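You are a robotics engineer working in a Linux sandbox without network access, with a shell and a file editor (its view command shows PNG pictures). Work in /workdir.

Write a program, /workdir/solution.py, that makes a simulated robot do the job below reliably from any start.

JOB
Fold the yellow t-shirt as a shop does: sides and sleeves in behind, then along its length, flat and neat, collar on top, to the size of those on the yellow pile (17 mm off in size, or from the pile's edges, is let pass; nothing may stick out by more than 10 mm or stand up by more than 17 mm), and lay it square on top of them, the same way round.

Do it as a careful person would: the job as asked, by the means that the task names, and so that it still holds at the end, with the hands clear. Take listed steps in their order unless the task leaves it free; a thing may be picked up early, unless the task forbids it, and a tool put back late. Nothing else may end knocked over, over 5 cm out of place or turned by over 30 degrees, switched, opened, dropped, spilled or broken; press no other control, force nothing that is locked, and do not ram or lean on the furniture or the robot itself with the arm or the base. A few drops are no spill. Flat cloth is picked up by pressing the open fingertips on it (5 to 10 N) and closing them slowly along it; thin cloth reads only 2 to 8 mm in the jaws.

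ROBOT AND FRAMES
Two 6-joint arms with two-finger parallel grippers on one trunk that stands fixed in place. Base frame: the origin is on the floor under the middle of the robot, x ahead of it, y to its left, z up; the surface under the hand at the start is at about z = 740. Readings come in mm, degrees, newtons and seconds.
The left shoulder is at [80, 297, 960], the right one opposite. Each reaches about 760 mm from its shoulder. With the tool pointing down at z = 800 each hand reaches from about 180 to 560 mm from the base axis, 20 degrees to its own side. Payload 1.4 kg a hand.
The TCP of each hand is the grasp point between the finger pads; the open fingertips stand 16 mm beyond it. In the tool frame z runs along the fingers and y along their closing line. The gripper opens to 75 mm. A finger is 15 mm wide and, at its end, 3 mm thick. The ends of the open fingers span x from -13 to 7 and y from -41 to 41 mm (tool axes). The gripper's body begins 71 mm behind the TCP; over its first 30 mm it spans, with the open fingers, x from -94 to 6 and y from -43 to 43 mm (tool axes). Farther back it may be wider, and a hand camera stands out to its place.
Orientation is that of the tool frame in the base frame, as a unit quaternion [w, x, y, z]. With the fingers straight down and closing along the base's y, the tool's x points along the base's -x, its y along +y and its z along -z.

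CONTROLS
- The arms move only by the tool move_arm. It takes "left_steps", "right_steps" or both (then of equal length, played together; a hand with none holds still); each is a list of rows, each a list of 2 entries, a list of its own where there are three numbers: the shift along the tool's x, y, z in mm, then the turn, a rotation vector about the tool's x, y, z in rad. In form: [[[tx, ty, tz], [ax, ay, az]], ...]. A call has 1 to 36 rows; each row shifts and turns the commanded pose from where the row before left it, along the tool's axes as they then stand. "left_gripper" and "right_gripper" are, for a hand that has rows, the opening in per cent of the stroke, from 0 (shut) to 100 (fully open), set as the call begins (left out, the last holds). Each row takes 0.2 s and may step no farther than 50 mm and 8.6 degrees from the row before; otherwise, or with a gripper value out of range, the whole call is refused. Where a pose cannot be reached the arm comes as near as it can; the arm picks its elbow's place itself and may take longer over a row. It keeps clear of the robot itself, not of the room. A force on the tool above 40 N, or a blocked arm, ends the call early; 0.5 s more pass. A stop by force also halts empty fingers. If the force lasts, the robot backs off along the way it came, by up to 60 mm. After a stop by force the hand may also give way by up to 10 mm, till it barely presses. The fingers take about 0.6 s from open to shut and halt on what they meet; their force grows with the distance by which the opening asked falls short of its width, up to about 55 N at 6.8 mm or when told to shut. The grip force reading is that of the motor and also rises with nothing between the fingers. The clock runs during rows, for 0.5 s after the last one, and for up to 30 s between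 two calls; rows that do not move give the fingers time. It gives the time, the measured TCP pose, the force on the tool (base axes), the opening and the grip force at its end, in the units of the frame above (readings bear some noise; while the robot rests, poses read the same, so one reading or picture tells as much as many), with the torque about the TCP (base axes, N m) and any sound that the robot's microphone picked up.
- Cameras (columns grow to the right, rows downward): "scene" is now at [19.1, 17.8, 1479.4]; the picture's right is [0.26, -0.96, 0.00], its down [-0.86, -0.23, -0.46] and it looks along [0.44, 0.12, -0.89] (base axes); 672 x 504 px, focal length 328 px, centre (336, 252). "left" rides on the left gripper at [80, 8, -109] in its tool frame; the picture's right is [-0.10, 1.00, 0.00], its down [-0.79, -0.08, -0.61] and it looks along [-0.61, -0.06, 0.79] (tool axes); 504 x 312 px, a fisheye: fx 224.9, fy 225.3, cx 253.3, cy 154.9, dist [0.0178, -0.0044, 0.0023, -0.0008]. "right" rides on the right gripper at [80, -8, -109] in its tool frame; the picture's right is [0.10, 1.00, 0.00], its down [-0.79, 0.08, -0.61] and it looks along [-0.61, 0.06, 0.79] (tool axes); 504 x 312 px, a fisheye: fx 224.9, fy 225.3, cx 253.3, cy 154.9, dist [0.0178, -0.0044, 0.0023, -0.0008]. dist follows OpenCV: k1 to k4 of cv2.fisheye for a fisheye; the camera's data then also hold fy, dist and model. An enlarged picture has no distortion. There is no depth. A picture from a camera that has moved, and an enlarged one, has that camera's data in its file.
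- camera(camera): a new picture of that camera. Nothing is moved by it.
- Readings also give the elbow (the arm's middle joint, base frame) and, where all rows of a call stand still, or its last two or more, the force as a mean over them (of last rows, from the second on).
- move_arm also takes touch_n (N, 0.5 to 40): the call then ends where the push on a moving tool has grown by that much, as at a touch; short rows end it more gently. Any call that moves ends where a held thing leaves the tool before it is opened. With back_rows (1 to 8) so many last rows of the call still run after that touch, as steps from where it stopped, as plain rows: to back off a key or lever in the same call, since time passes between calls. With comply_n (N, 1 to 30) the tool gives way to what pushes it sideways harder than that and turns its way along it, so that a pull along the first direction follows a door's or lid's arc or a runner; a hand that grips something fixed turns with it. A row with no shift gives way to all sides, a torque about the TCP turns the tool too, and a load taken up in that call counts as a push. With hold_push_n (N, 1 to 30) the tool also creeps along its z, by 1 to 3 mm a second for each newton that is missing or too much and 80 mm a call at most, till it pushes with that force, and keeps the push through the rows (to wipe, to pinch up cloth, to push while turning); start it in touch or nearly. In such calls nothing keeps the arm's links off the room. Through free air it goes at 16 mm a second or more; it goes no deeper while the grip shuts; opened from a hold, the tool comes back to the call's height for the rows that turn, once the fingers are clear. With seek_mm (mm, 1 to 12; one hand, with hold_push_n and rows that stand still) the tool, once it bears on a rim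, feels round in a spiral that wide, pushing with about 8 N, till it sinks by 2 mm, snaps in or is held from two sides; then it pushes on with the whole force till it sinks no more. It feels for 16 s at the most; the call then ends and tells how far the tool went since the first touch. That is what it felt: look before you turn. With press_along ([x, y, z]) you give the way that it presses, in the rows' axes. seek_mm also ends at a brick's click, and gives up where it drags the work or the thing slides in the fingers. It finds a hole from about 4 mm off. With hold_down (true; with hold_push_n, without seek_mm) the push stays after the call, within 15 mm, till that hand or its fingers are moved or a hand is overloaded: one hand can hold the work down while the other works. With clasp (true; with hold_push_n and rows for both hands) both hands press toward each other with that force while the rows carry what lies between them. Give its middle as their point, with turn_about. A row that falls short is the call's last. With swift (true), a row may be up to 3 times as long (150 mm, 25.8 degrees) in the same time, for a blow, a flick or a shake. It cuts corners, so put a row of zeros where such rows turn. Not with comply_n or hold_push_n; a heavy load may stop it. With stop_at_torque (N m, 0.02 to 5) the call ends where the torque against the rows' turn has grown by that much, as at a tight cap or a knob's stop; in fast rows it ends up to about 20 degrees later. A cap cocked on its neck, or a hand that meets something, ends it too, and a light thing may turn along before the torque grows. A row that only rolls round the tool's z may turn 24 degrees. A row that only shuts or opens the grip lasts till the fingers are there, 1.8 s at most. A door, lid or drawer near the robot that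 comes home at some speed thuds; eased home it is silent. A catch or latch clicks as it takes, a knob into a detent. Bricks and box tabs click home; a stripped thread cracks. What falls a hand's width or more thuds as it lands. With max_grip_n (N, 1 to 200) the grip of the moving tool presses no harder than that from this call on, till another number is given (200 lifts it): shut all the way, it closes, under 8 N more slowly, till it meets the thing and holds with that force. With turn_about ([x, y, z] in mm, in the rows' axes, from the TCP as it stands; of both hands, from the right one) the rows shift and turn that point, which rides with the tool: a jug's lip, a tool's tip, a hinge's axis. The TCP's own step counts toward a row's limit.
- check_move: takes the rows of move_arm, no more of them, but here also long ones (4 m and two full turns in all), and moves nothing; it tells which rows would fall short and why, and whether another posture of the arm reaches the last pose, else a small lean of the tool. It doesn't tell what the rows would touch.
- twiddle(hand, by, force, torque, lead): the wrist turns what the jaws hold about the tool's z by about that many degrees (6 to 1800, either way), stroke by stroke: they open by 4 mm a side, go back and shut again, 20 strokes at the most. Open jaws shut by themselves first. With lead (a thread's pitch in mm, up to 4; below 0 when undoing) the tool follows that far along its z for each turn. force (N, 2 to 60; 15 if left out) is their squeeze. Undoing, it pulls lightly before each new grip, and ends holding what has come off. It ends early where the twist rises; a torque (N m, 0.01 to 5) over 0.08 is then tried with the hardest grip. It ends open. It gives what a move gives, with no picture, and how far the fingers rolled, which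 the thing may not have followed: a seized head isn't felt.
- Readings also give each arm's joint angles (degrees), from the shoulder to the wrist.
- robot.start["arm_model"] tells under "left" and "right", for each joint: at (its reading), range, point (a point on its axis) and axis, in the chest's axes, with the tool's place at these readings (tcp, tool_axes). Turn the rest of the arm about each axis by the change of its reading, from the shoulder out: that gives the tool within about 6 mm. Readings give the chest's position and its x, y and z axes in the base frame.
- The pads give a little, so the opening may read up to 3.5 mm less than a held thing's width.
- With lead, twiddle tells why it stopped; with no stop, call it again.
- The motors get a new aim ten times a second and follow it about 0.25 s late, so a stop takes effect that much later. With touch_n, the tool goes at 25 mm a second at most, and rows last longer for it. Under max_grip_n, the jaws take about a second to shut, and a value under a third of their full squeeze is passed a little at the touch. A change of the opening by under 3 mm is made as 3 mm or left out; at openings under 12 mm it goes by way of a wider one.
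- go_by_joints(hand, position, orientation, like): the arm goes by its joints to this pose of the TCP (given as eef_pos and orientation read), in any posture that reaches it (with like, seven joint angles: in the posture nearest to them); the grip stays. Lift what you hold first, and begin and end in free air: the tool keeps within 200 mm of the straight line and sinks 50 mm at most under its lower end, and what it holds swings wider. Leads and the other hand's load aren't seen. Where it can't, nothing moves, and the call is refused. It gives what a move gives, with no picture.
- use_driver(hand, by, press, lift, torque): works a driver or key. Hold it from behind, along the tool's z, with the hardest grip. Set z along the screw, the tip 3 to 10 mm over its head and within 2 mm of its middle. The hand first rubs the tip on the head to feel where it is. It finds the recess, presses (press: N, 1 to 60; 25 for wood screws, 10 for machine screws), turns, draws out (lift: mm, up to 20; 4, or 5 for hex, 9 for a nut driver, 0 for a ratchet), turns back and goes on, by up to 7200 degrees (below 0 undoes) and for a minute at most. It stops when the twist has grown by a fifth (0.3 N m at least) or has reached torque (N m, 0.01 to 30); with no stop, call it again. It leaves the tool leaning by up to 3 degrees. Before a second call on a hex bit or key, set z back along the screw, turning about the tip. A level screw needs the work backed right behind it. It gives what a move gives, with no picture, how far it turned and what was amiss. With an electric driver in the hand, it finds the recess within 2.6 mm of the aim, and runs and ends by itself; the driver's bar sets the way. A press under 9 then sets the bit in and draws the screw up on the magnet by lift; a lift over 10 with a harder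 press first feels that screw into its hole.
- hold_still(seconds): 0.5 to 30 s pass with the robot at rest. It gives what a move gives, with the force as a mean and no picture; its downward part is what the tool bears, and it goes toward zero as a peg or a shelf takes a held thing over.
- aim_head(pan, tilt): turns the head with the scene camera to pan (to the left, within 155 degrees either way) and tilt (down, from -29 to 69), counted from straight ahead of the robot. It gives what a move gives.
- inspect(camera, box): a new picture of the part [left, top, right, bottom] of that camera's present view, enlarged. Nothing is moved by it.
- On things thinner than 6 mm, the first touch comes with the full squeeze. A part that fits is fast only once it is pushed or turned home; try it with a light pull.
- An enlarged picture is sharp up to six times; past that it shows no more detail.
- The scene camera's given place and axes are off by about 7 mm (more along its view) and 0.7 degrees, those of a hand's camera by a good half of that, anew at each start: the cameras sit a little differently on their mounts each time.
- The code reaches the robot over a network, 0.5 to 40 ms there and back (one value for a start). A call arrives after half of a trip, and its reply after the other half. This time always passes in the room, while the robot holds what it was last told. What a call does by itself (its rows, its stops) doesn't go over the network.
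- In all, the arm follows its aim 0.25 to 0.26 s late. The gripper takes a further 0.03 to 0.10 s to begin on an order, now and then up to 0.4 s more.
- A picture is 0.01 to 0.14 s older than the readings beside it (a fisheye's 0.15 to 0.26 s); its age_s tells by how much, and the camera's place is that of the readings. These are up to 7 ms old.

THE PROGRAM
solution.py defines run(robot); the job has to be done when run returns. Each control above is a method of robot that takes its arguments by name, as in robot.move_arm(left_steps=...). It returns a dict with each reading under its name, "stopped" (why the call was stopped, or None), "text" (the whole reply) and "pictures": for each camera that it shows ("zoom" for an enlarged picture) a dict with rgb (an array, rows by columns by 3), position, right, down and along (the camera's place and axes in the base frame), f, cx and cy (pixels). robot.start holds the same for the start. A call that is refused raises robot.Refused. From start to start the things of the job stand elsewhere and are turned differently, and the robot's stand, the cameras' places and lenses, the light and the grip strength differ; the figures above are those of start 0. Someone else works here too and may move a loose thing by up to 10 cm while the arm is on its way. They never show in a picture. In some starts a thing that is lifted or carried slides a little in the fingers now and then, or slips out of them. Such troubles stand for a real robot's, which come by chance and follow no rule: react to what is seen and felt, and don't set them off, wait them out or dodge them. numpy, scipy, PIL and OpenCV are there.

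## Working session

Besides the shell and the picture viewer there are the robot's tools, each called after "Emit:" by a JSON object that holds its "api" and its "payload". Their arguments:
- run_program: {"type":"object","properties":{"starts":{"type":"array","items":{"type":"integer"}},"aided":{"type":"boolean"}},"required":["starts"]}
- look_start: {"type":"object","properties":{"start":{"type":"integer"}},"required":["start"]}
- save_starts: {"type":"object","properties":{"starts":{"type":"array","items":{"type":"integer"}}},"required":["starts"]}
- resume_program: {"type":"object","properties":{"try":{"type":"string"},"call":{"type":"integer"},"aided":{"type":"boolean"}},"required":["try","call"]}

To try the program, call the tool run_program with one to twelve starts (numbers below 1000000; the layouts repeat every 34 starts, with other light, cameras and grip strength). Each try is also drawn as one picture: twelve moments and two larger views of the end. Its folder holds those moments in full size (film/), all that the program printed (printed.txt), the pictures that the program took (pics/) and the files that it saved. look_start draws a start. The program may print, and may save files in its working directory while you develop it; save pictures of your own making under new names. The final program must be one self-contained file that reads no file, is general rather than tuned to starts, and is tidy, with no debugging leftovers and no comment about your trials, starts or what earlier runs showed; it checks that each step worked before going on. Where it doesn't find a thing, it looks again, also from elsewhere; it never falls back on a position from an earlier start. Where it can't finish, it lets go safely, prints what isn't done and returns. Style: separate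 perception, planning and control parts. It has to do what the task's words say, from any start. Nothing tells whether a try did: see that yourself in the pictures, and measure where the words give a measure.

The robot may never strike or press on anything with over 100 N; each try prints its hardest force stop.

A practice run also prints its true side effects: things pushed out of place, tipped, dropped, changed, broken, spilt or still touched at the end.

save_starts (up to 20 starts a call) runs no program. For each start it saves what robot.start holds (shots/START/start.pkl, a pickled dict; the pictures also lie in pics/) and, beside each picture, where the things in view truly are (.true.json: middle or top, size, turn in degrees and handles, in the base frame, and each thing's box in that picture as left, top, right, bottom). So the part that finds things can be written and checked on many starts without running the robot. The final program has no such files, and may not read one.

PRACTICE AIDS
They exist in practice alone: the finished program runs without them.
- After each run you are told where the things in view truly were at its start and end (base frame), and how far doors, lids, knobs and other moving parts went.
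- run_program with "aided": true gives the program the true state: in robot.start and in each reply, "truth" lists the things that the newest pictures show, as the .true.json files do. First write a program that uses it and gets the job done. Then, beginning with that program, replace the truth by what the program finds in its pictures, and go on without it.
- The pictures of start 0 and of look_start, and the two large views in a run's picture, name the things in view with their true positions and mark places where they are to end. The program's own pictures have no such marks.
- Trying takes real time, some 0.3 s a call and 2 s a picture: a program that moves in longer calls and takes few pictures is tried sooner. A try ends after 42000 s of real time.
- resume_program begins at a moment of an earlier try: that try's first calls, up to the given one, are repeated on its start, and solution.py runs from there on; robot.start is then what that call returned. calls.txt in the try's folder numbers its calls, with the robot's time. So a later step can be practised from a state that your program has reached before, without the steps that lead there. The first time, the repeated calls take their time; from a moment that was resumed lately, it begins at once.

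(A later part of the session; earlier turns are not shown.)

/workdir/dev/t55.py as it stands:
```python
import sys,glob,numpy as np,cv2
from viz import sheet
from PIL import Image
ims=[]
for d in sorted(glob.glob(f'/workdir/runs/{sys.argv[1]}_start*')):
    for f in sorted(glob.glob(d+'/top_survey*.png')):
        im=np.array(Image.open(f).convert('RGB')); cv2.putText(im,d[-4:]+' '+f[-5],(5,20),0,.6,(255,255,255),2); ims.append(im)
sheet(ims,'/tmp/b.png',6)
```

Emit:
{"api": "run_program", "payload": {"starts": [2434,2468,2438,2472,2506,2540,2444,2478,2512,2546,2480,2450], "aided": true}}

```text
start 2434: the program ran to its end; ended at 275 s after 201 calls; force stops 0; side effects: none; picture: runs/036_start2434/film.png
truly, at the start (base frame, mm): yellow t-shirt middle [522.0, 41.0, 742.0], its own corners (two of the hem, then the upper outer ends) [[256.0, 145.0, 742.0], [339.0, -178.0, 742.0], [695.0, -175.0, 743.0], [571.0, 314.0, 743.0]], the middle of its top edge [718.0, 91.0, 742.0], 100% lying open; folded yellow t-shirt middle [526.0, -349.0, 771.0], turned -106.0 degrees; folded yellow t-shirt middle [536.0, -348.0, 750.0], turned -109.0 degrees
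truly, at the end (base frame, mm): yellow t-shirt middle [513.0, -345.0, 794.0], its own corners (two of the hem, then the upper outer ends) [[606.0, -248.0, 774.0], [581.0, -413.0, 794.0], [559.0, -318.0, 800.0], [514.0, -288.0, 790.0]], the middle of its top edge [619.0, -365.0, 783.0], 28% lying open

start 2468: the program ran to its end; ended at 269 s after 195 calls; force stops 0; side effects: none; picture: runs/036_start2468/film.png
truly, at the start (base frame, mm): yellow t-shirt middle [522.0, 41.0, 742.0], its own corners (two of the hem, then the upper outer ends) [[256.0, 145.0, 742.0], [339.0, -178.0, 742.0], [695.0, -175.0, 743.0], [571.0, 314.0, 743.0]], the middle of its top edge [718.0, 91.0, 742.0], 100% lying open; folded yellow t-shirt middle [526.0, -349.0, 771.0], turned -106.0 degrees; folded yellow t-shirt middle [536.0, -348.0, 750.0], turned -109.0 degrees
truly, at the end (base frame, mm): yellow t-shirt middle [510.0, -347.0, 794.0], its own corners (two of the hem, then the upper outer ends) [[576.0, -351.0, 791.0], [549.0, -406.0, 789.0], [573.0, -322.0, 802.0], [534.0, -334.0, 792.0]], the middle of its top edge [625.0, -402.0, 783.0], 30% lying open

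start 2438: the program ran to its end; ended at 295 s after 209 calls; force stops 0; side effects: none; picture: runs/036_start2438/film.png
truly, at the start (base frame, mm): yellow t-shirt middle [518.0, 116.0, 742.0], its own corners (two of the hem, then the upper outer ends) [[264.0, 246.0, 742.0], [314.0, -84.0, 742.0], [670.0, -116.0, 743.0], [593.0, 383.0, 743.0]], the middle of its top edge [719.0, 147.0, 742.0], 100% lying open
truly, at the end (base frame, mm): yellow t-shirt middle [523.0, -405.0, 793.0], its own corners (two of the hem, then the upper outer ends) [[624.0, -390.0, 789.0], [565.0, -473.0, 788.0], [585.0, -394.0, 801.0], [543.0, -432.0, 787.0]], the middle of its top edge [636.0, -448.0, 783.0], 31% lying open

start 2472: the program ran to its end; ended at 327 s after 246 calls; force stops 0; side effects: none; picture: runs/036_start2472/film.png
truly, at the start (base frame, mm): yellow t-shirt middle [518.0, 116.0, 742.0], its own corners (two of the hem, then the upper outer ends) [[264.0, 246.0, 742.0], [314.0, -84.0, 742.0], [670.0, -116.0, 743.0], [593.0, 383.0, 743.0]], the middle of its top edge [719.0, 147.0, 742.0], 100% lying open; folded yellow t-shirt middle [535.0, -418.0, 771.0], turned -115.0 degrees; folded yellow t-shirt middle [544.0, -413.0, 750.0], turned -118.0 degrees
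truly, at the end (base frame, mm): yellow t-shirt middle [538.0, -402.0, 793.0], its own corners (two of the hem, then the upper outer ends) [[643.0, -393.0, 790.0], [575.0, -462.0, 788.0], [599.0, -388.0, 803.0], [573.0, -355.0, 790.0]], the middle of its top edge [652.0, -438.0, 782.0], 30% lying open

start 2506: the program ran to its end; ended at 277 s after 206 calls; force stops 0; side effects: none; picture: runs/036_start2506/film.png
truly, at the start (base frame, mm): yellow t-shirt middle [518.0, 116.0, 742.0], its own corners (two of the hem, then the upper outer ends) [[264.0, 245.0, 742.0], [314.0, -84.0, 742.0], [670.0, -116.0, 743.0], [593.0, 383.0, 743.0]], the middle of its top edge [719.0, 147.0, 742.0], 100% lying open
truly, at the end (base frame, mm): yellow t-shirt middle [523.0, -413.0, 794.0], its own corners (two of the hem, then the upper outer ends) [[631.0, -378.0, 797.0], [587.0, -482.0, 796.0], [573.0, -389.0, 804.0], [530.0, -405.0, 786.0]], the middle of its top edge [630.0, -445.0, 783.0], 29% lying open
Not done: the shirt is folded and on the pile, but not square on it (the cloth can't be taken up).

start 2540: the program ran to its end; ended at 295 s after 212 calls; force stops 0; side effects: none; picture: runs/036_start2540/film.png
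truly, at the start (base frame, mm): yellow t-shirt middle [518.0, 116.0, 742.0], its own corners (two of the hem, then the upper outer ends) [[264.0, 246.0, 742.0], [314.0, -84.0, 742.0], [670.0, -116.0, 743.0], [593.0, 383.0, 743.0]], the middle of its top edge [719.0, 147.0, 742.0], 100% lying open; folded yellow t-shirt middle [535.0, -418.0, 771.0], turned -115.0 degrees
truly, at the end (base frame, mm): yellow t-shirt middle [518.0, -409.0, 794.0], its own corners (two of the hem, then the upper outer ends) [[609.0, -391.0, 789.0], [563.0, -462.0, 793.0], [580.0, -383.0, 795.0], [537.0, -440.0, 787.0]], the middle of its top edge [631.0, -453.0, 783.0], 29% lying open

start 2444: the program ran to its end; ended at 320 s after 229 calls; force stops 0; side effects: none; picture: runs/036_start2444/film.png
truly, at the start (base frame, mm): yellow t-shirt middle [510.0, 132.0, 742.0], its own corners (two of the hem, then the upper outer ends) [[265.0, 277.0, 742.0], [294.0, -54.0, 742.0], [646.0, -110.0, 743.0], [602.0, 393.0, 743.0]], the middle of its top edge [712.0, 149.0, 742.0], 100% lying open; folded yellow t-shirt middle [484.0, -344.0, 771.0], turned -110.0 degrees; folded yellow t-shirt middle [493.0, -341.0, 750.0], turned -113.0 degrees
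truly, at the end (base frame, mm): yellow t-shirt middle [464.0, -340.0, 794.0], its own corners (two of the hem, then the upper outer ends) [[553.0, -322.0, 792.0], [500.0, -414.0, 788.0], [528.0, -356.0, 787.0], [495.0, -260.0, 795.0]], the middle of its top edge [567.0, -407.0, 783.0], 30% lying open

start 2478: the program ran to its end; ended at 267 s after 189 calls; force stops 0; side effects: none; picture: runs/036_start2478/film.png
truly, at the start (base frame, mm): yellow t-shirt middle [510.0, 132.0, 742.0], its own corners (two of the hem, then the upper outer ends) [[265.0, 277.0, 742.0], [294.0, -54.0, 742.0], [646.0, -110.0, 743.0], [602.0, 393.0, 743.0]], the middle of its top edge [712.0, 149.0, 742.0], 100% lying open; folded yellow t-shirt middle [484.0, -344.0, 771.0], turned -110.0 degrees; folded yellow t-shirt middle [493.0, -341.0, 750.0], turned -113.0 degrees
truly, at the end (base frame, mm): yellow t-shirt middle [467.0, -347.0, 792.0], its own corners (two of the hem, then the upper outer ends) [[555.0, -328.0, 792.0], [529.0, -408.0, 788.0], [510.0, -309.0, 806.0], [499.0, -325.0, 795.0]], the middle of its top edge [577.0, -402.0, 783.0], 30% lying open

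start 2512: the program ran to its end; ended at 253 s after 183 calls; force stops 0; side effects: none; picture: runs/036_start2512/film.png
truly, at the start (base frame, mm): yellow t-shirt middle [510.0, 132.0, 742.0], its own corners (two of the hem, then the upper outer ends) [[265.0, 277.0, 742.0], [294.0, -54.0, 742.0], [646.0, -110.0, 743.0], [602.0, 393.0, 743.0]], the middle of its top edge [712.0, 149.0, 742.0], 100% lying open; folded yellow t-shirt middle [484.0, -344.0, 771.0], turned -110.0 degrees; folded yellow t-shirt middle [493.0, -341.0, 750.0], turned -113.0 degrees
truly, at the end (base frame, mm): yellow t-shirt middle [462.0, -334.0, 794.0], its own corners (two of the hem, then the upper outer ends) [[548.0, -321.0, 791.0], [522.0, -397.0, 793.0], [518.0, -307.0, 801.0], [501.0, -281.0, 799.0]], the middle of its top edge [569.0, -380.0, 783.0], 28% lying open

start 2546: the program ran to its end; ended at 265 s after 185 calls; force stops 0; side effects: none; picture: runs/036_start2546/film.png
truly, at the start (base frame, mm): yellow t-shirt middle [510.0, 132.0, 742.0], its own corners (two of the hem, then the upper outer ends) [[265.0, 277.0, 742.0], [294.0, -54.0, 742.0], [646.0, -110.0, 743.0], [602.0, 393.0, 743.0]], the middle of its top edge [712.0, 149.0, 742.0], 100% lying open; folded yellow t-shirt middle [484.0, -344.0, 771.0], turned -110.0 degrees; folded yellow t-shirt middle [493.0, -341.0, 750.0], turned -113.0 degrees
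truly, at the end (base frame, mm): yellow t-shirt middle [463.0, -340.0, 796.0], its own corners (two of the hem, then the upper outer ends) [[568.0, -343.0, 793.0], [530.0, -407.0, 787.0], [509.0, -320.0, 801.0], [476.0, -261.0, 793.0]], the middle of its top edge [564.0, -374.0, 795.0], 26% lying open

start 2480: the program ran to its end; ended at 282 s after 201 calls; force stops 0; side effects: none; picture: runs/036_start2480/film.png
truly, at the start (base frame, mm): yellow t-shirt middle [504.0, 61.0, 742.0], its own corners (two of the hem, then the upper outer ends) [[228.0, 133.0, 742.0], [348.0, -177.0, 742.0], [702.0, -133.0, 743.0], [520.0, 338.0, 743.0]], the middle of its top edge [693.0, 134.0, 742.0], 100% lying open; folded yellow t-shirt middle [452.0, -307.0, 771.0], turned -102.0 degrees; folded yellow t-shirt middle [462.0, -309.0, 750.0], turned -104.0 degrees
truly, at the end (base frame, mm): yellow t-shirt middle [430.0, -306.0, 793.0], its own corners (two of the hem, then the upper outer ends) [[520.0, -270.0, 792.0], [491.0, -347.0, 794.0], [497.0, -279.0, 795.0], [448.0, -329.0, 786.0]], the middle of its top edge [545.0, -324.0, 783.0], 29% lying open

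start 2450: the program ran to its end; ended at 262 s after 179 calls; force stops 0; side effects: none; picture: runs/036_start2450/film.png
truly, at the start (base frame, mm): yellow t-shirt middle [530.0, 106.0, 742.0], its own corners (two of the hem, then the upper outer ends) [[266.0, 215.0, 742.0], [343.0, -109.0, 742.0], [700.0, -113.0, 743.0], [584.0, 378.0, 743.0]], the middle of its top edge [727.0, 153.0, 742.0], 100% lying open; folded yellow t-shirt middle [404.0, -302.0, 771.0], turned -103.0 degrees; folded yellow t-shirt middle [414.0, -303.0, 750.0], turned -106.0 degrees
truly, at the end (base frame, mm): yellow t-shirt middle [385.0, -292.0, 794.0], its own corners (two of the hem, then the upper outer ends) [[460.0, -295.0, 790.0], [434.0, -347.0, 788.0], [433.0, -270.0, 796.0], [448.0, -327.0, 788.0]], the middle of its top edge [494.0, -336.0, 783.0], 28% lying open
```

```bash
cd /workdir/dev; cp f3.py f3_036.py; python3 ends.py 036; for d in /workdir/runs/036_*; do echo "== $d"; grep -E "PLAN|NUDGE|MISSED|OVERHANG|^folded:" $d/log.txt | sed -e 's/left \[.*end/end/' -e "s/'reaches.*} to/to/" | cut -c1-130; done; python3 t55.py 036
```

```text
== 036_start2434
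   table top 47 mid 15 end 224 width 187
   table top 44 mid 14 end 225 width 191
   top 41 mid 13 c [-4. -5.] corners (-79,-117,17) (105,-88,9) (70,113,-5) (-104,62,6) neck [104.  10.] 1 | survey [3, -9, 11] slab [0. 0.] 0
   top 40 mid 12 c [-6. -1.] corners (-84,-113,18) (106,-84,16) (66,116,-10) (-114,62,17) neck [101.  13.] 1 | survey [0, -6, 9] slab [0. 0.] 0
   top 43 mid 13 c [-8.  3.] corners (-89,-107,20) (105,-79,20) (69,111,21) (-109,77,21) neck [98. 17.] 1 | survey [-1, -1, 9] slab [0. 0.] 0
   top 39 mid 12 c [-14.   0.] corners (-96,-108,22) (93,-88,17) (64,113,-11) (-113,74,18) neck [94. 10.] 1 | survey [-11, -3, 7] slab [0. 0.] 0
== 036_start2438
   table top 46 mid 14 end 228 width 192
   table top 40 mid 14 end 235 width 194
   top 34 mid 11 c [-14.   1.] corners (-87,-118,7) (117,-71,0) (70,108,20) (-128,63,24) neck [103.  37.] 1 | survey [-9, -1, 14] slab [0. 0.] 0
   top 37 mid 11 c [-14.   7.] corners (-96,-110,10) (116,-71,5) (74,109,15) (-119,80,19) neck [102.  37.] 1 | survey [-8, 3, 10] slab [0. 0.] 0
   top 37 mid 11 c [-13.   0.] corners (-96,-114,5) (107,-87,7) (80,98,19) (-117,77,22) neck [104.  23.] 1 | survey [-8, -4, 8] slab [0. 0.] 0
   top 41 mid 11 c [-12.   9.] corners (-111,-94,9) (102,-88,8) (90,97,16) (-104,98,25) neck [106.  21.] 1 | survey [-2, 6, 3] slab [0. 0.] 0
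   top 38 mid 11 c [-16.   7.] corners (-116,-95,6) (95,-94,6) (89,93,18) (-111,96,31) neck [104.  15.] 1 | survey [-6, 5, 3] slab [0. 0.] 0
== 036_start2444
   table top 45 mid 14 end 231 width 183
   table top 42 mid 13 end 237 width 184
   top 36 mid 12 c [-15.  -0.] corners (-84,-116,13) (119,-70,5) (59,114,30) (-128,63,12) neck [101.  31.] 1 | survey [-8, -5, 14] slab [-1. -1.] -1
   top 40 mid 12 c [-16.   8.] corners (-102,-101,5) (116,-69,10) (64,119,25) (-122,77,28) neck [101.  32.] 1 | survey [-11, 0, 9] slab [-1. -1.] -1
   top 39 mid 13 c [-16.   5.] corners (-93,-107,12) (107,-78,10) (68,111,29) (-123,76,27) neck [100.  22.] 1 | survey [-10, -1, 9] slab [-1. -1.] -1
   top 44 mid 12 c [-16.  14.] corners (-109,-87,15) (103,-79,12) (77,114,23) (-113,95,33) neck [102.  22.] 1 | survey [-13, 14, 12] slab [-1. -1.] -1
   top 48 mid 13 c [-15.  -2.] corners (-113,-87,12) (77,-115,-9) (56,103,-1) (-100,95,28) neck [103. -26.] 1 | survey [-4, -7, -6] slab [-1. -1.] -1
   top 47 mid 12 c [-20.  -2.] corners (-122,-83,11) (109,-82,7) (53,102,0) (-102,96,25) neck [101. -28.] 1 | survey [-12, -13, -14] slab [-1. -1.] -1
== 036_start2450
   table top 48 mid 14 end 220 width 188
   table top 48 mid 13 end 222 width 192
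   top 38 mid 11 c [-7. 21.] corners (-111,-70,22) (102,-78,9) (87,127,11) (-100,105,5) neck [113.  13.] 1 | survey [4, 21, 1] slab [0. 0.] 0
   top 43 mid 13 c [-13.   8.] corners (-116,-85,16) (85,-94,6) (86,108,14) (-102,99,16) neck [100.  -8.] 1 | survey [-6, 6, -5] slab [0. 0.] 0
   top 43 mid 12 c [-21.   5.] corners (-126,-81,17) (72,-103,4) (82,103,14) (-107,99,15) neck [ 95. -13.] 1 | survey [-17, 7, -6] slab [0. 0.] 0
== 036_start2468
   table top 35 mid 13 end 241 width 189
   table top 41 mid 13 end 238 width 192
   top 33 mid 10 c [  0. -20.] corners (-66,-139,-6) (137,-67,-15) (78,105,18) (-120,32,27) neck [123.  15.] -7 | survey [0, -39, 18] slab [ -3. -11.] -9
   top 43 mid 12 c [-11.   9.] corners (-110,-86,17) (112,-78,-4) (92,110,13) (-105,85,39) neck [116.  12.] 1 | survey [-5, -2, -7] slab [ -3. -11.] -9
   top 41 mid 12 c [-15.   6.] corners (-113,-89,17) (104,-85,-4) (91,104,15) (-108,84,36) neck [112.   5.] 1 | survey [-7, -4, -7] slab [ -2. -11.] -9
== 036_start2472
   table top 48 mid 15 end 228 width 183
   table top 44 mid 14 end 231 width 198
   top 39 mid 7 c [-24. -41.] corners (-83,-149,-32) (105,-104,-1) (46,72,29) (-145,14,8) neck [84. -7.] 1 | survey [-25, -50, 22] slab [0. 0.] 0
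   top 40 mid 12 c [-1. -2.] corners (-75,-118,18) (125,-65,-4) (88,109,18) (-115,61,15) neck [108.  40.] 1 | survey [3, -5, 15] slab [0. 0.] 0
   top 38 mid 11 c [-1.  3.] corners (-81,-107,8) (126,-66,-1) (74,124,17) (-107,71,19) neck [111.  39.] 1 | survey [4, -3, 11] slab [0. 0.] 0
   top 39 mid 11 c [0. 9.] corners (-87,-96,11) (123,-68,0) (83,125,10) (-101,83,22) neck [116.  38.] 0 | survey [9, 0, 10] slab [0. 0.] 0
   top 39 mid 11 c [ 0. 18.] corners (-95,-78,11) (119,-70,3) (90,126,2) (-93,101,21) neck [117.  38.] -2 | survey [9, 8, 7] slab [0. 0.] 0
   top 37 mid 11 c [-4. 16.] corners (-105,-79,22) (110,-77,4) (91,122,7) (-95,102,17) neck [114.  31.] 0 | survey [8, 8, 5] slab [0. 0.] 0
== 036_start2478
   table top 51 mid 14 end 230 width 192
   table top 44 mid 13 end 230 width 199
   top 39 mid 10 c [-12. -18.] corners (-90,-134,-4) (107,-98,8) (72,90,28) (-124,64,15) neck [112. -21.] 1 | survey [-6, -24, 7] slab [ 0. -1.] 0
   top 40 mid 11 c [-10.  -4.] corners (-105,-109,5) (103,-93,11) (80,102,17) (-108,93,19) neck [110. -16.] 1 | survey [-2, -10, 1] slab [ 0. -1.] 0
   top 37 mid 10 c [-15.  -9.] corners (-107,-112,13) (98,-100,10) (77,95,23) (-114,85,18) neck [107. -23.] 1 | survey [-11, -13, 0] slab [0. 0.] 0
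== 036_start2480
   table top 70 mid 17 end 232 width 188
   table top 62 mid 16 end 238 width 198
   top 34 mid 11 c [-19.  -4.] corners (-105,-104,18) (97,-95,13) (77,98,22) (-123,83,7) neck [98.  4.] 1 | survey [-12, -3, 5] slab [0. 0.] 0
   top 38 mid 12 c [-16.   1.] corners (-105,-98,20) (99,-88,12) (79,99,32) (-113,94,8) neck [99. 12.] 1 | survey [-4, 2, 6] slab [0. 0.] 0
   top 36 mid 11 c [-22.  -4.] corners (-110,-103,16) (90,-96,11) (76,94,29) (-120,88,5) neck [95.  3.] 1 | survey [-20, -3, 3] slab [0. 0.] 0
== 036_start2506
   table top 51 mid 15 end 230 width 189
   table top 42 mid 14 end 241 width 193
   top 41 mid 12 c [-13.  -6.] corners (-81,-119,16) (105,-79,9) (58,113,7) (-123,67,7) neck [96. 16.] 1 | survey [-3, -9, 12] slab [0. 0.] 0
   top 37 mid 12 c [-12.   2.] corners (-96,-103,8) (103,-80,11) (75,102,33) (-113,84,20) neck [98. 16.] 1 | survey [1, -3, 5] slab [0. 0.] 0
== 036_start2512
   table top 51 mid 14 end 230 width 185
   table top 48 mid 14 end 233 width 184
   top 40 mid 12 c [-22.  -0.] corners (-108,-100,6) (90,-88,0) (68,98,27) (-128,70,2) neck [93.  6.] 1 | survey [-18, -7, 4] slab [-3. -4.] -2
   top 43 mid 12 c [-15.   8.] corners (-111,-87,8) (94,-87,0) (83,94,39) (-113,89,4) neck [100.   8.] 1 | survey [-10, -3, -1] slab [-3. -4.] -2
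   top 42 mid 12 c [-22.   5.] corners (-113,-91,12) (85,-91,1) (78,91,38) (-120,85,4) neck [95.  3.] 1 | survey [-19, -3, -2] slab [-3. -4.] -2
== 036_start2540
   table top 44 mid 14 end 232 width 174
   table top 40 mid 14 end 227 width 188
   top 37 mid 9 c [-13. -32.] corners (-83,-132,-8) (111,-98,-23) (71,78,13) (-128,31,10) neck [106.  -9.] 1 | survey [-10, -43, 17] slab [0. 0.] 0
   top 43 mid 12 c [-18.  -8.] corners (-117,-97,4) (96,-106,0) (84,82,8) (-103,78,28) neck [102. -10.] 1 | survey [-6, -15, -5] slab [0. 0.] 0
   top 39 mid 12 c [-15.   2.] corners (-109,-96,7) (106,-86,2) (79,101,19) (-108,82,23) neck [103.  14.] 1 | survey [-3, -3, 2] slab [0. 0.] 0
   top 41 mid 12 c [-19.   1.] corners (-111,-96,17) (100,-92,4) (80,97,18) (-111,81,22) neck [102.   9.] 1 | survey [-5, 0, 2] slab [0. 0.] 0
== 036_start2546
   table top 43 mid 16 end 222 width 176
   table top 41 mid 15 end 229 width 181
   top 41 mid 14 c [-15. -16.] corners (-91,-126,10) (100,-88,22) (65,92,7) (-126,41,12) neck [90.  3.] 18 | survey [-6, -21, 12] slab [0. 0.] 0
   top 42 mid 14 c [-16.  -2.] corners (-111,-95,16) (91,-89,26) (65,100,15) (-112,76,20) neck [89.  5.] 14 | survey [-7, -7, 3] slab [0. 0.] 0
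   top 41 mid 14 c [-21.  -3.] corners (-115,-97,15) (80,-97,22) (74,89,3) (-117,75,17) neck [85. -1.] 13 | survey [-13, -11, 0] slab [0. 0.] 0
== /workdir/runs/036_start2434
folded: at [321.4  21. ] 21.4 shift [31.  10.3] -1.1 end 224 width 187 [213. 212. 223. 217. 206. 197. 193. 195. 207. 215.]
PLAN Slide {'skew': 13, 'at': 160.0, 'wanted': 186.9, to [ 685.7 -153.1] -14
folded: at [ 563.2 -135.1] -5.7 shift [-11.3 -11.5] 7.9 end 225 width 191 [224. 220. 221. 207. 199. 199. 201. 207. 214. 217.]
PLAN Tow {'skew': 13, 'cost': -0.4} to [ 508.2 -349. ] -4
NUDGE side 1 at [50.  79.1] by (array([ 0.7, 15. ]), -5.550528640329873)
NUDGE side 1 at [50.  79.1] by (array([ 0.3, 11. ]), -3.330317184197895)
NUDGE side -1 at flatten by (array([-11.,  -7.]), 0.0)
OVERHANG 14
== /workdir/runs/036_start2438
folded: at [308.   10.7] 27.0 shift [24.8 10.5] -2.3 end 228 width 192 [217. 226. 223. 228. 221. 217. 215. 216. 224. 221.]
PLAN Slide {'skew': 18, 'at': 140.1, 'wanted': 140.1, to [ 688.5 -201.7] 18
folded: at [ 592.6 -230.6] 15.3 shift [11.8  1.4] -2.3 end 235 width 194 [230. 229. 229. 235. 224. 218. 216. 230. 234. 235.]
PLAN Tow {'skew': 18, 'cost': 0.7} to [ 523.6 -435.3] -7
NUDGE side 1 at [50.  85.1] by (array([ 1., 17.]), -6.660634368395819)
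NUDGE side -1 at [170.  -81.1] by (array([ -0.7, -15. ]), -5.192430018373102)
NUDGE side 1 at [50.  85.1] by (array([ 1.3, 19. ]), -7.770740096461793)
NUDGE side -1 at flatten by (array([-11.,  -7.]), 0.0)
OVERHANG 0
== /workdir/runs/036_start2444
folded: at [316.4  16.1] 22.1 shift [18.4 11.4] -3.9 end 231 width 183 [212. 227. 223. 230. 218. 209. 205. 204. 218. 221.]
PLAN Slide {'skew': 8, 'at': 160.0, 'wanted': 185.3, to [ 676.2 -178.5] -18
folded: at [ 549.5 -156.8] -9.4 shift [-15.3 -18.1] 8.4 end 237 width 184 [228. 231. 236. 230. 218. 211. 208. 208. 224. 229.]
PLAN Tow {'skew': 13, 'cost': -2.2} to [ 471.4 -353.2] -8
NUDGE side 1 at [50.  78.1] by (array([ 1.5, 19.9]), -8.325792960494766)
NUDGE side -1 at [170.  -75.1] by (array([ -0.7, -15. ]), -5.192430018373074)
NUDGE side 1 at [50.  78.1] by (array([ 1.3, 19. ]), -7.770740096461793)
NUDGE side -1 at [170.  -75.1] by (array([  1.9, -27.9]), -9.91053701813226)
NUDGE side -1 at flatten by (array([-11.,  -7.]), 0.0)
OVERHANG 0
== /workdir/runs/036_start2450
folded: at [315.7   2.5] 27.6 shift [17.7  1.2] 2.3 end 220 width 188 [219. 218. 215. 207. 207. 207. 209. 214. 215. 212.]
PLAN Slide {'skew': 0, 'at': 136.6, 'wanted': 136.6, to [616.9 -83.5] 32
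folded: at [ 526.2 -154.3] 32.7 shift [ -2.3 -12.4] 0.9 end 222 width 192 [215. 220. 221. 216. 213. 211. 211. 213. 224. 214.]
PLAN Tow {'skew': 0, 'cost': -5.2} to [ 407.5 -303.1] -13
NUDGE side -1 at [100.  -80.1] by (array([ -5.1, -25.5]), 0.0)
NUDGE side -1 at flatten by (array([-11.,  -7.]), 0.0)
OVERHANG 0
== /workdir/runs/036_start2468
  MISSED ['left']
  MISSED ['left']
folded: at [312.4   3.9] 25.7 shift [26.8  7.5] 0.2 end 241 width 189 [216. 233. 240. 236. 231. 226. 224. 228. 238. 229.]
PLAN Slide {'skew': 18, 'at': 126.8, 'wanted': 126.8, to [ 634.9 -103.7] 41
folded: at [ 548.9 -176.1] 40.7 shift [-0.5  1.8] -0.3 end 238 width 192 [210. 227. 234. 234. 228. 225. 225. 226. 238. 230.]
PLAN Tow {'skew': 18, 'cost': 1.0} to [ 509.9 -395.2] 1
NUDGE side 1 at [60.  80.1] by (array([ 6.6, 42.5]), -17.69007192466418)
NUDGE side -1 at flatten by (array([-11.,  -7.]), 0.0)
OVERHANG 0
== /workdir/runs/036_start2472
  MISSED ['right']
folded: at [313.8   4.7] 26.6 shift [24.6 -0.6] 1.3 end 228 width 183 [211. 223. 225. 225. 212. 206. 203. 207. 220. 215.]
PLAN Slide {'skew': 18, 'at': 136.1, 'wanted': 136.1, to [ 674.  -189.9] 22
folded: at [ 585.2 -229.1] 21.0 shift [14.9 -2.8] -1.2 end 231 width 198 [209. 215. 222. 231. 217. 209. 207. 212. 224. 217.]
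PLAN Tow {'skew': 18, 'cost': 2.9} to [ 523.1 -473.5] -8
  MISSED ['right']
NUDGE side 1 at [170.   80.1] by (array([41.7, 43.1]), 0.0)
NUDGE side 1 at [50.  86.1] by (array([ 0.5, 13. ]), -4.44042291226387)
NUDGE side 1 at [50.  86.1] by (array([ 0.4, 12. ]), -3.8853700482308966)
NUDGE side 1 at [50.  86.1] by (array([ 0.6, 14. ]), -4.995475776296871)
NUDGE side -1 at flatten by (array([-11.,  -7.]), 0.0)
OVERHANG 0
== /workdir/runs/036_start2478
folded: at [312.4   6.9] 25.0 shift [18.3 14. ] -3.3 end 230 width 192 [187. 230. 228. 218. 207. 203. 205. 212. 209. 203.]
PLAN Slide {'skew': 13, 'at': 137.8, 'wanted': 137.8, to [ 628.  -112.2] 27
folded: at [ 525.5 -151. ] 25.6 shift [ 3.1 12.5] -1.6 end 230 width 199 [190. 230. 220. 210. 208. 208. 209. 217. 214. 208.]
PLAN Tow {'skew': 13, 'cost': -0.8} to [ 458.3 -372.3] -8
NUDGE side 1 at [75.  85.1] by (array([ 1.4, 25. ]), -6.624824506200156)
NUDGE side -1 at flatten by (array([-11.,  -7.]), 0.0)
OVERHANG 124
== /workdir/runs/036_start2480
  MISSED ['left']
folded: at [312.6   5.6] 23.6 shift [20.3  4.8] 0.3 end 232 width 188 [220. 232. 231. 220. 205. 193. 192. 192. 200. 212.]
PLAN Slide {'skew': 8, 'at': 130.2, 'wanted': 130.2, to [618.5 -69.8] 42
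folded: at [ 540.5 -141.2] 39.2 shift [ 6.2 -1.6] -2.5 end 238 width 198 [235. 238. 227. 213. 204. 196. 195. 194. 200. 209.]
PLAN Tow {'skew': 8, 'cost': -4.1} to [ 440.1 -327.8] -3
  MISSED ['right']
NUDGE side 1 at [170.   77.1] by (array([ 9.7, 10.1]), 0.0)
NUDGE side -1 at flatten by (array([-11.,  -7.]), 0.0)
OVERHANG 0
== /workdir/runs/036_start2506
folded: at [306.5  22.6] 21.9 shift [23.4 12.8] -3.3 end 230 width 189 [184. 230. 228. 218. 200. 205. 196. 225. 226. 229.]
PLAN Slide {'skew': 18, 'at': 141.9, 'wanted': 141.9, to [ 692.  -200.5] 17
folded: at [ 600.2 -222.1] 12.9 shift [17.9  6.4] -4.3 end 241 width 193 [221. 225. 218. 202. 202. 200. 201. 225. 236. 237.]
PLAN Tow {'skew': 18, 'cost': 0.5} to [ 523.9 -432.2] -8
  MISSED ['right']
NUDGE side 1 at [50.  83.1] by (array([ 1.5, 19.9]), -8.325792960494766)
NUDGE side -1 at flatten by (array([-11.,  -7.]), 0.0)
  MISSED ['right']
  MISSED ['right']
OVERHANG 0
== /workdir/runs/036_start2512
folded: at [321.4   9.4] 22.1 shift [29.6  4.1] -0.4 end 230 width 185 [188. 225. 228. 223. 212. 209. 206. 208. 221. 212.]
PLAN Slide {'skew': 8, 'at': 160.0, 'wanted': 195.9, to [ 682.8 -179.6] -23
folded: at [ 568.9 -154.4] -15.7 shift [ -2.8 -20.9] 7.1 end 233 width 184 [218. 229. 236. 217. 212. 209. 209. 212. 227. 224.]
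PLAN Tow {'skew': 8, 'cost': -3.0} to [ 475.8 -344.7] -13
NUDGE side 1 at [170.   75.1] by (array([14.6, 15.1]), 0.0)
NUDGE side -1 at flatten by (array([-11.,  -7.]), 0.0)
OVERHANG 0
== /workdir/runs/036_start2540
  MISSED ['left']
folded: at [318.8   1.7] 26.2 shift [19.2  4.7] 0.6 end 232 width 174 [170. 222. 223. 233. 222. 217. 215. 213. 233. 222.]
PLAN Slide {'skew': 18, 'at': 123.8, 'wanted': 123.8, to [ 665.1 -172.7] 37
folded: at [ 568.8 -228. ] 33.9 shift [ 1.9 14.4] -3.4 end 227 width 188 [203. 209. 226. 223. 215. 212. 211. 212. 224. 219.]
PLAN Tow {'skew': 18, 'cost': 2.6} to [ 506.8 -443.5] -8
NUDGE side 1 at [60.  79.1] by (array([ 6.3, 41.5]), -17.224543716120365)
NUDGE side 1 at [170.   78.1] by (array([ 5.2, 19.3]), 4.98577307064707)
NUDGE side -1 at flatten by (array([-11.,  -7.]), 0.0)
OVERHANG 0
== /workdir/runs/036_start2546
folded: at [319.5  20.3] 20.7 shift [24.7 12. ] -2.5 end 222 width 176 [217. 221. 217. 209. 204. 201. 199. 197. 204. 210.]
PLAN Slide {'skew': 13, 'at': 135.9, 'wanted': 135.9, to [ 639.  -120.7] 27
folded: at [ 537.8 -172.1] 25.8 shift [-1.5  0.6] -1.4 end 229 width 181 [232. 225. 218. 214. 205. 201. 201. 197. 206. 211.]
PLAN Tow {'skew': 13, 'cost': -1.3} to [ 465.9 -379.4] -8
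NUDGE side 1 at [50.  76.1] by (array([ 2.6, 25.9]), -11.65611014469269)
NUDGE side -1 at flatten by (array([-11.,  -7.]), 0.0)
OVERHANG 0
```

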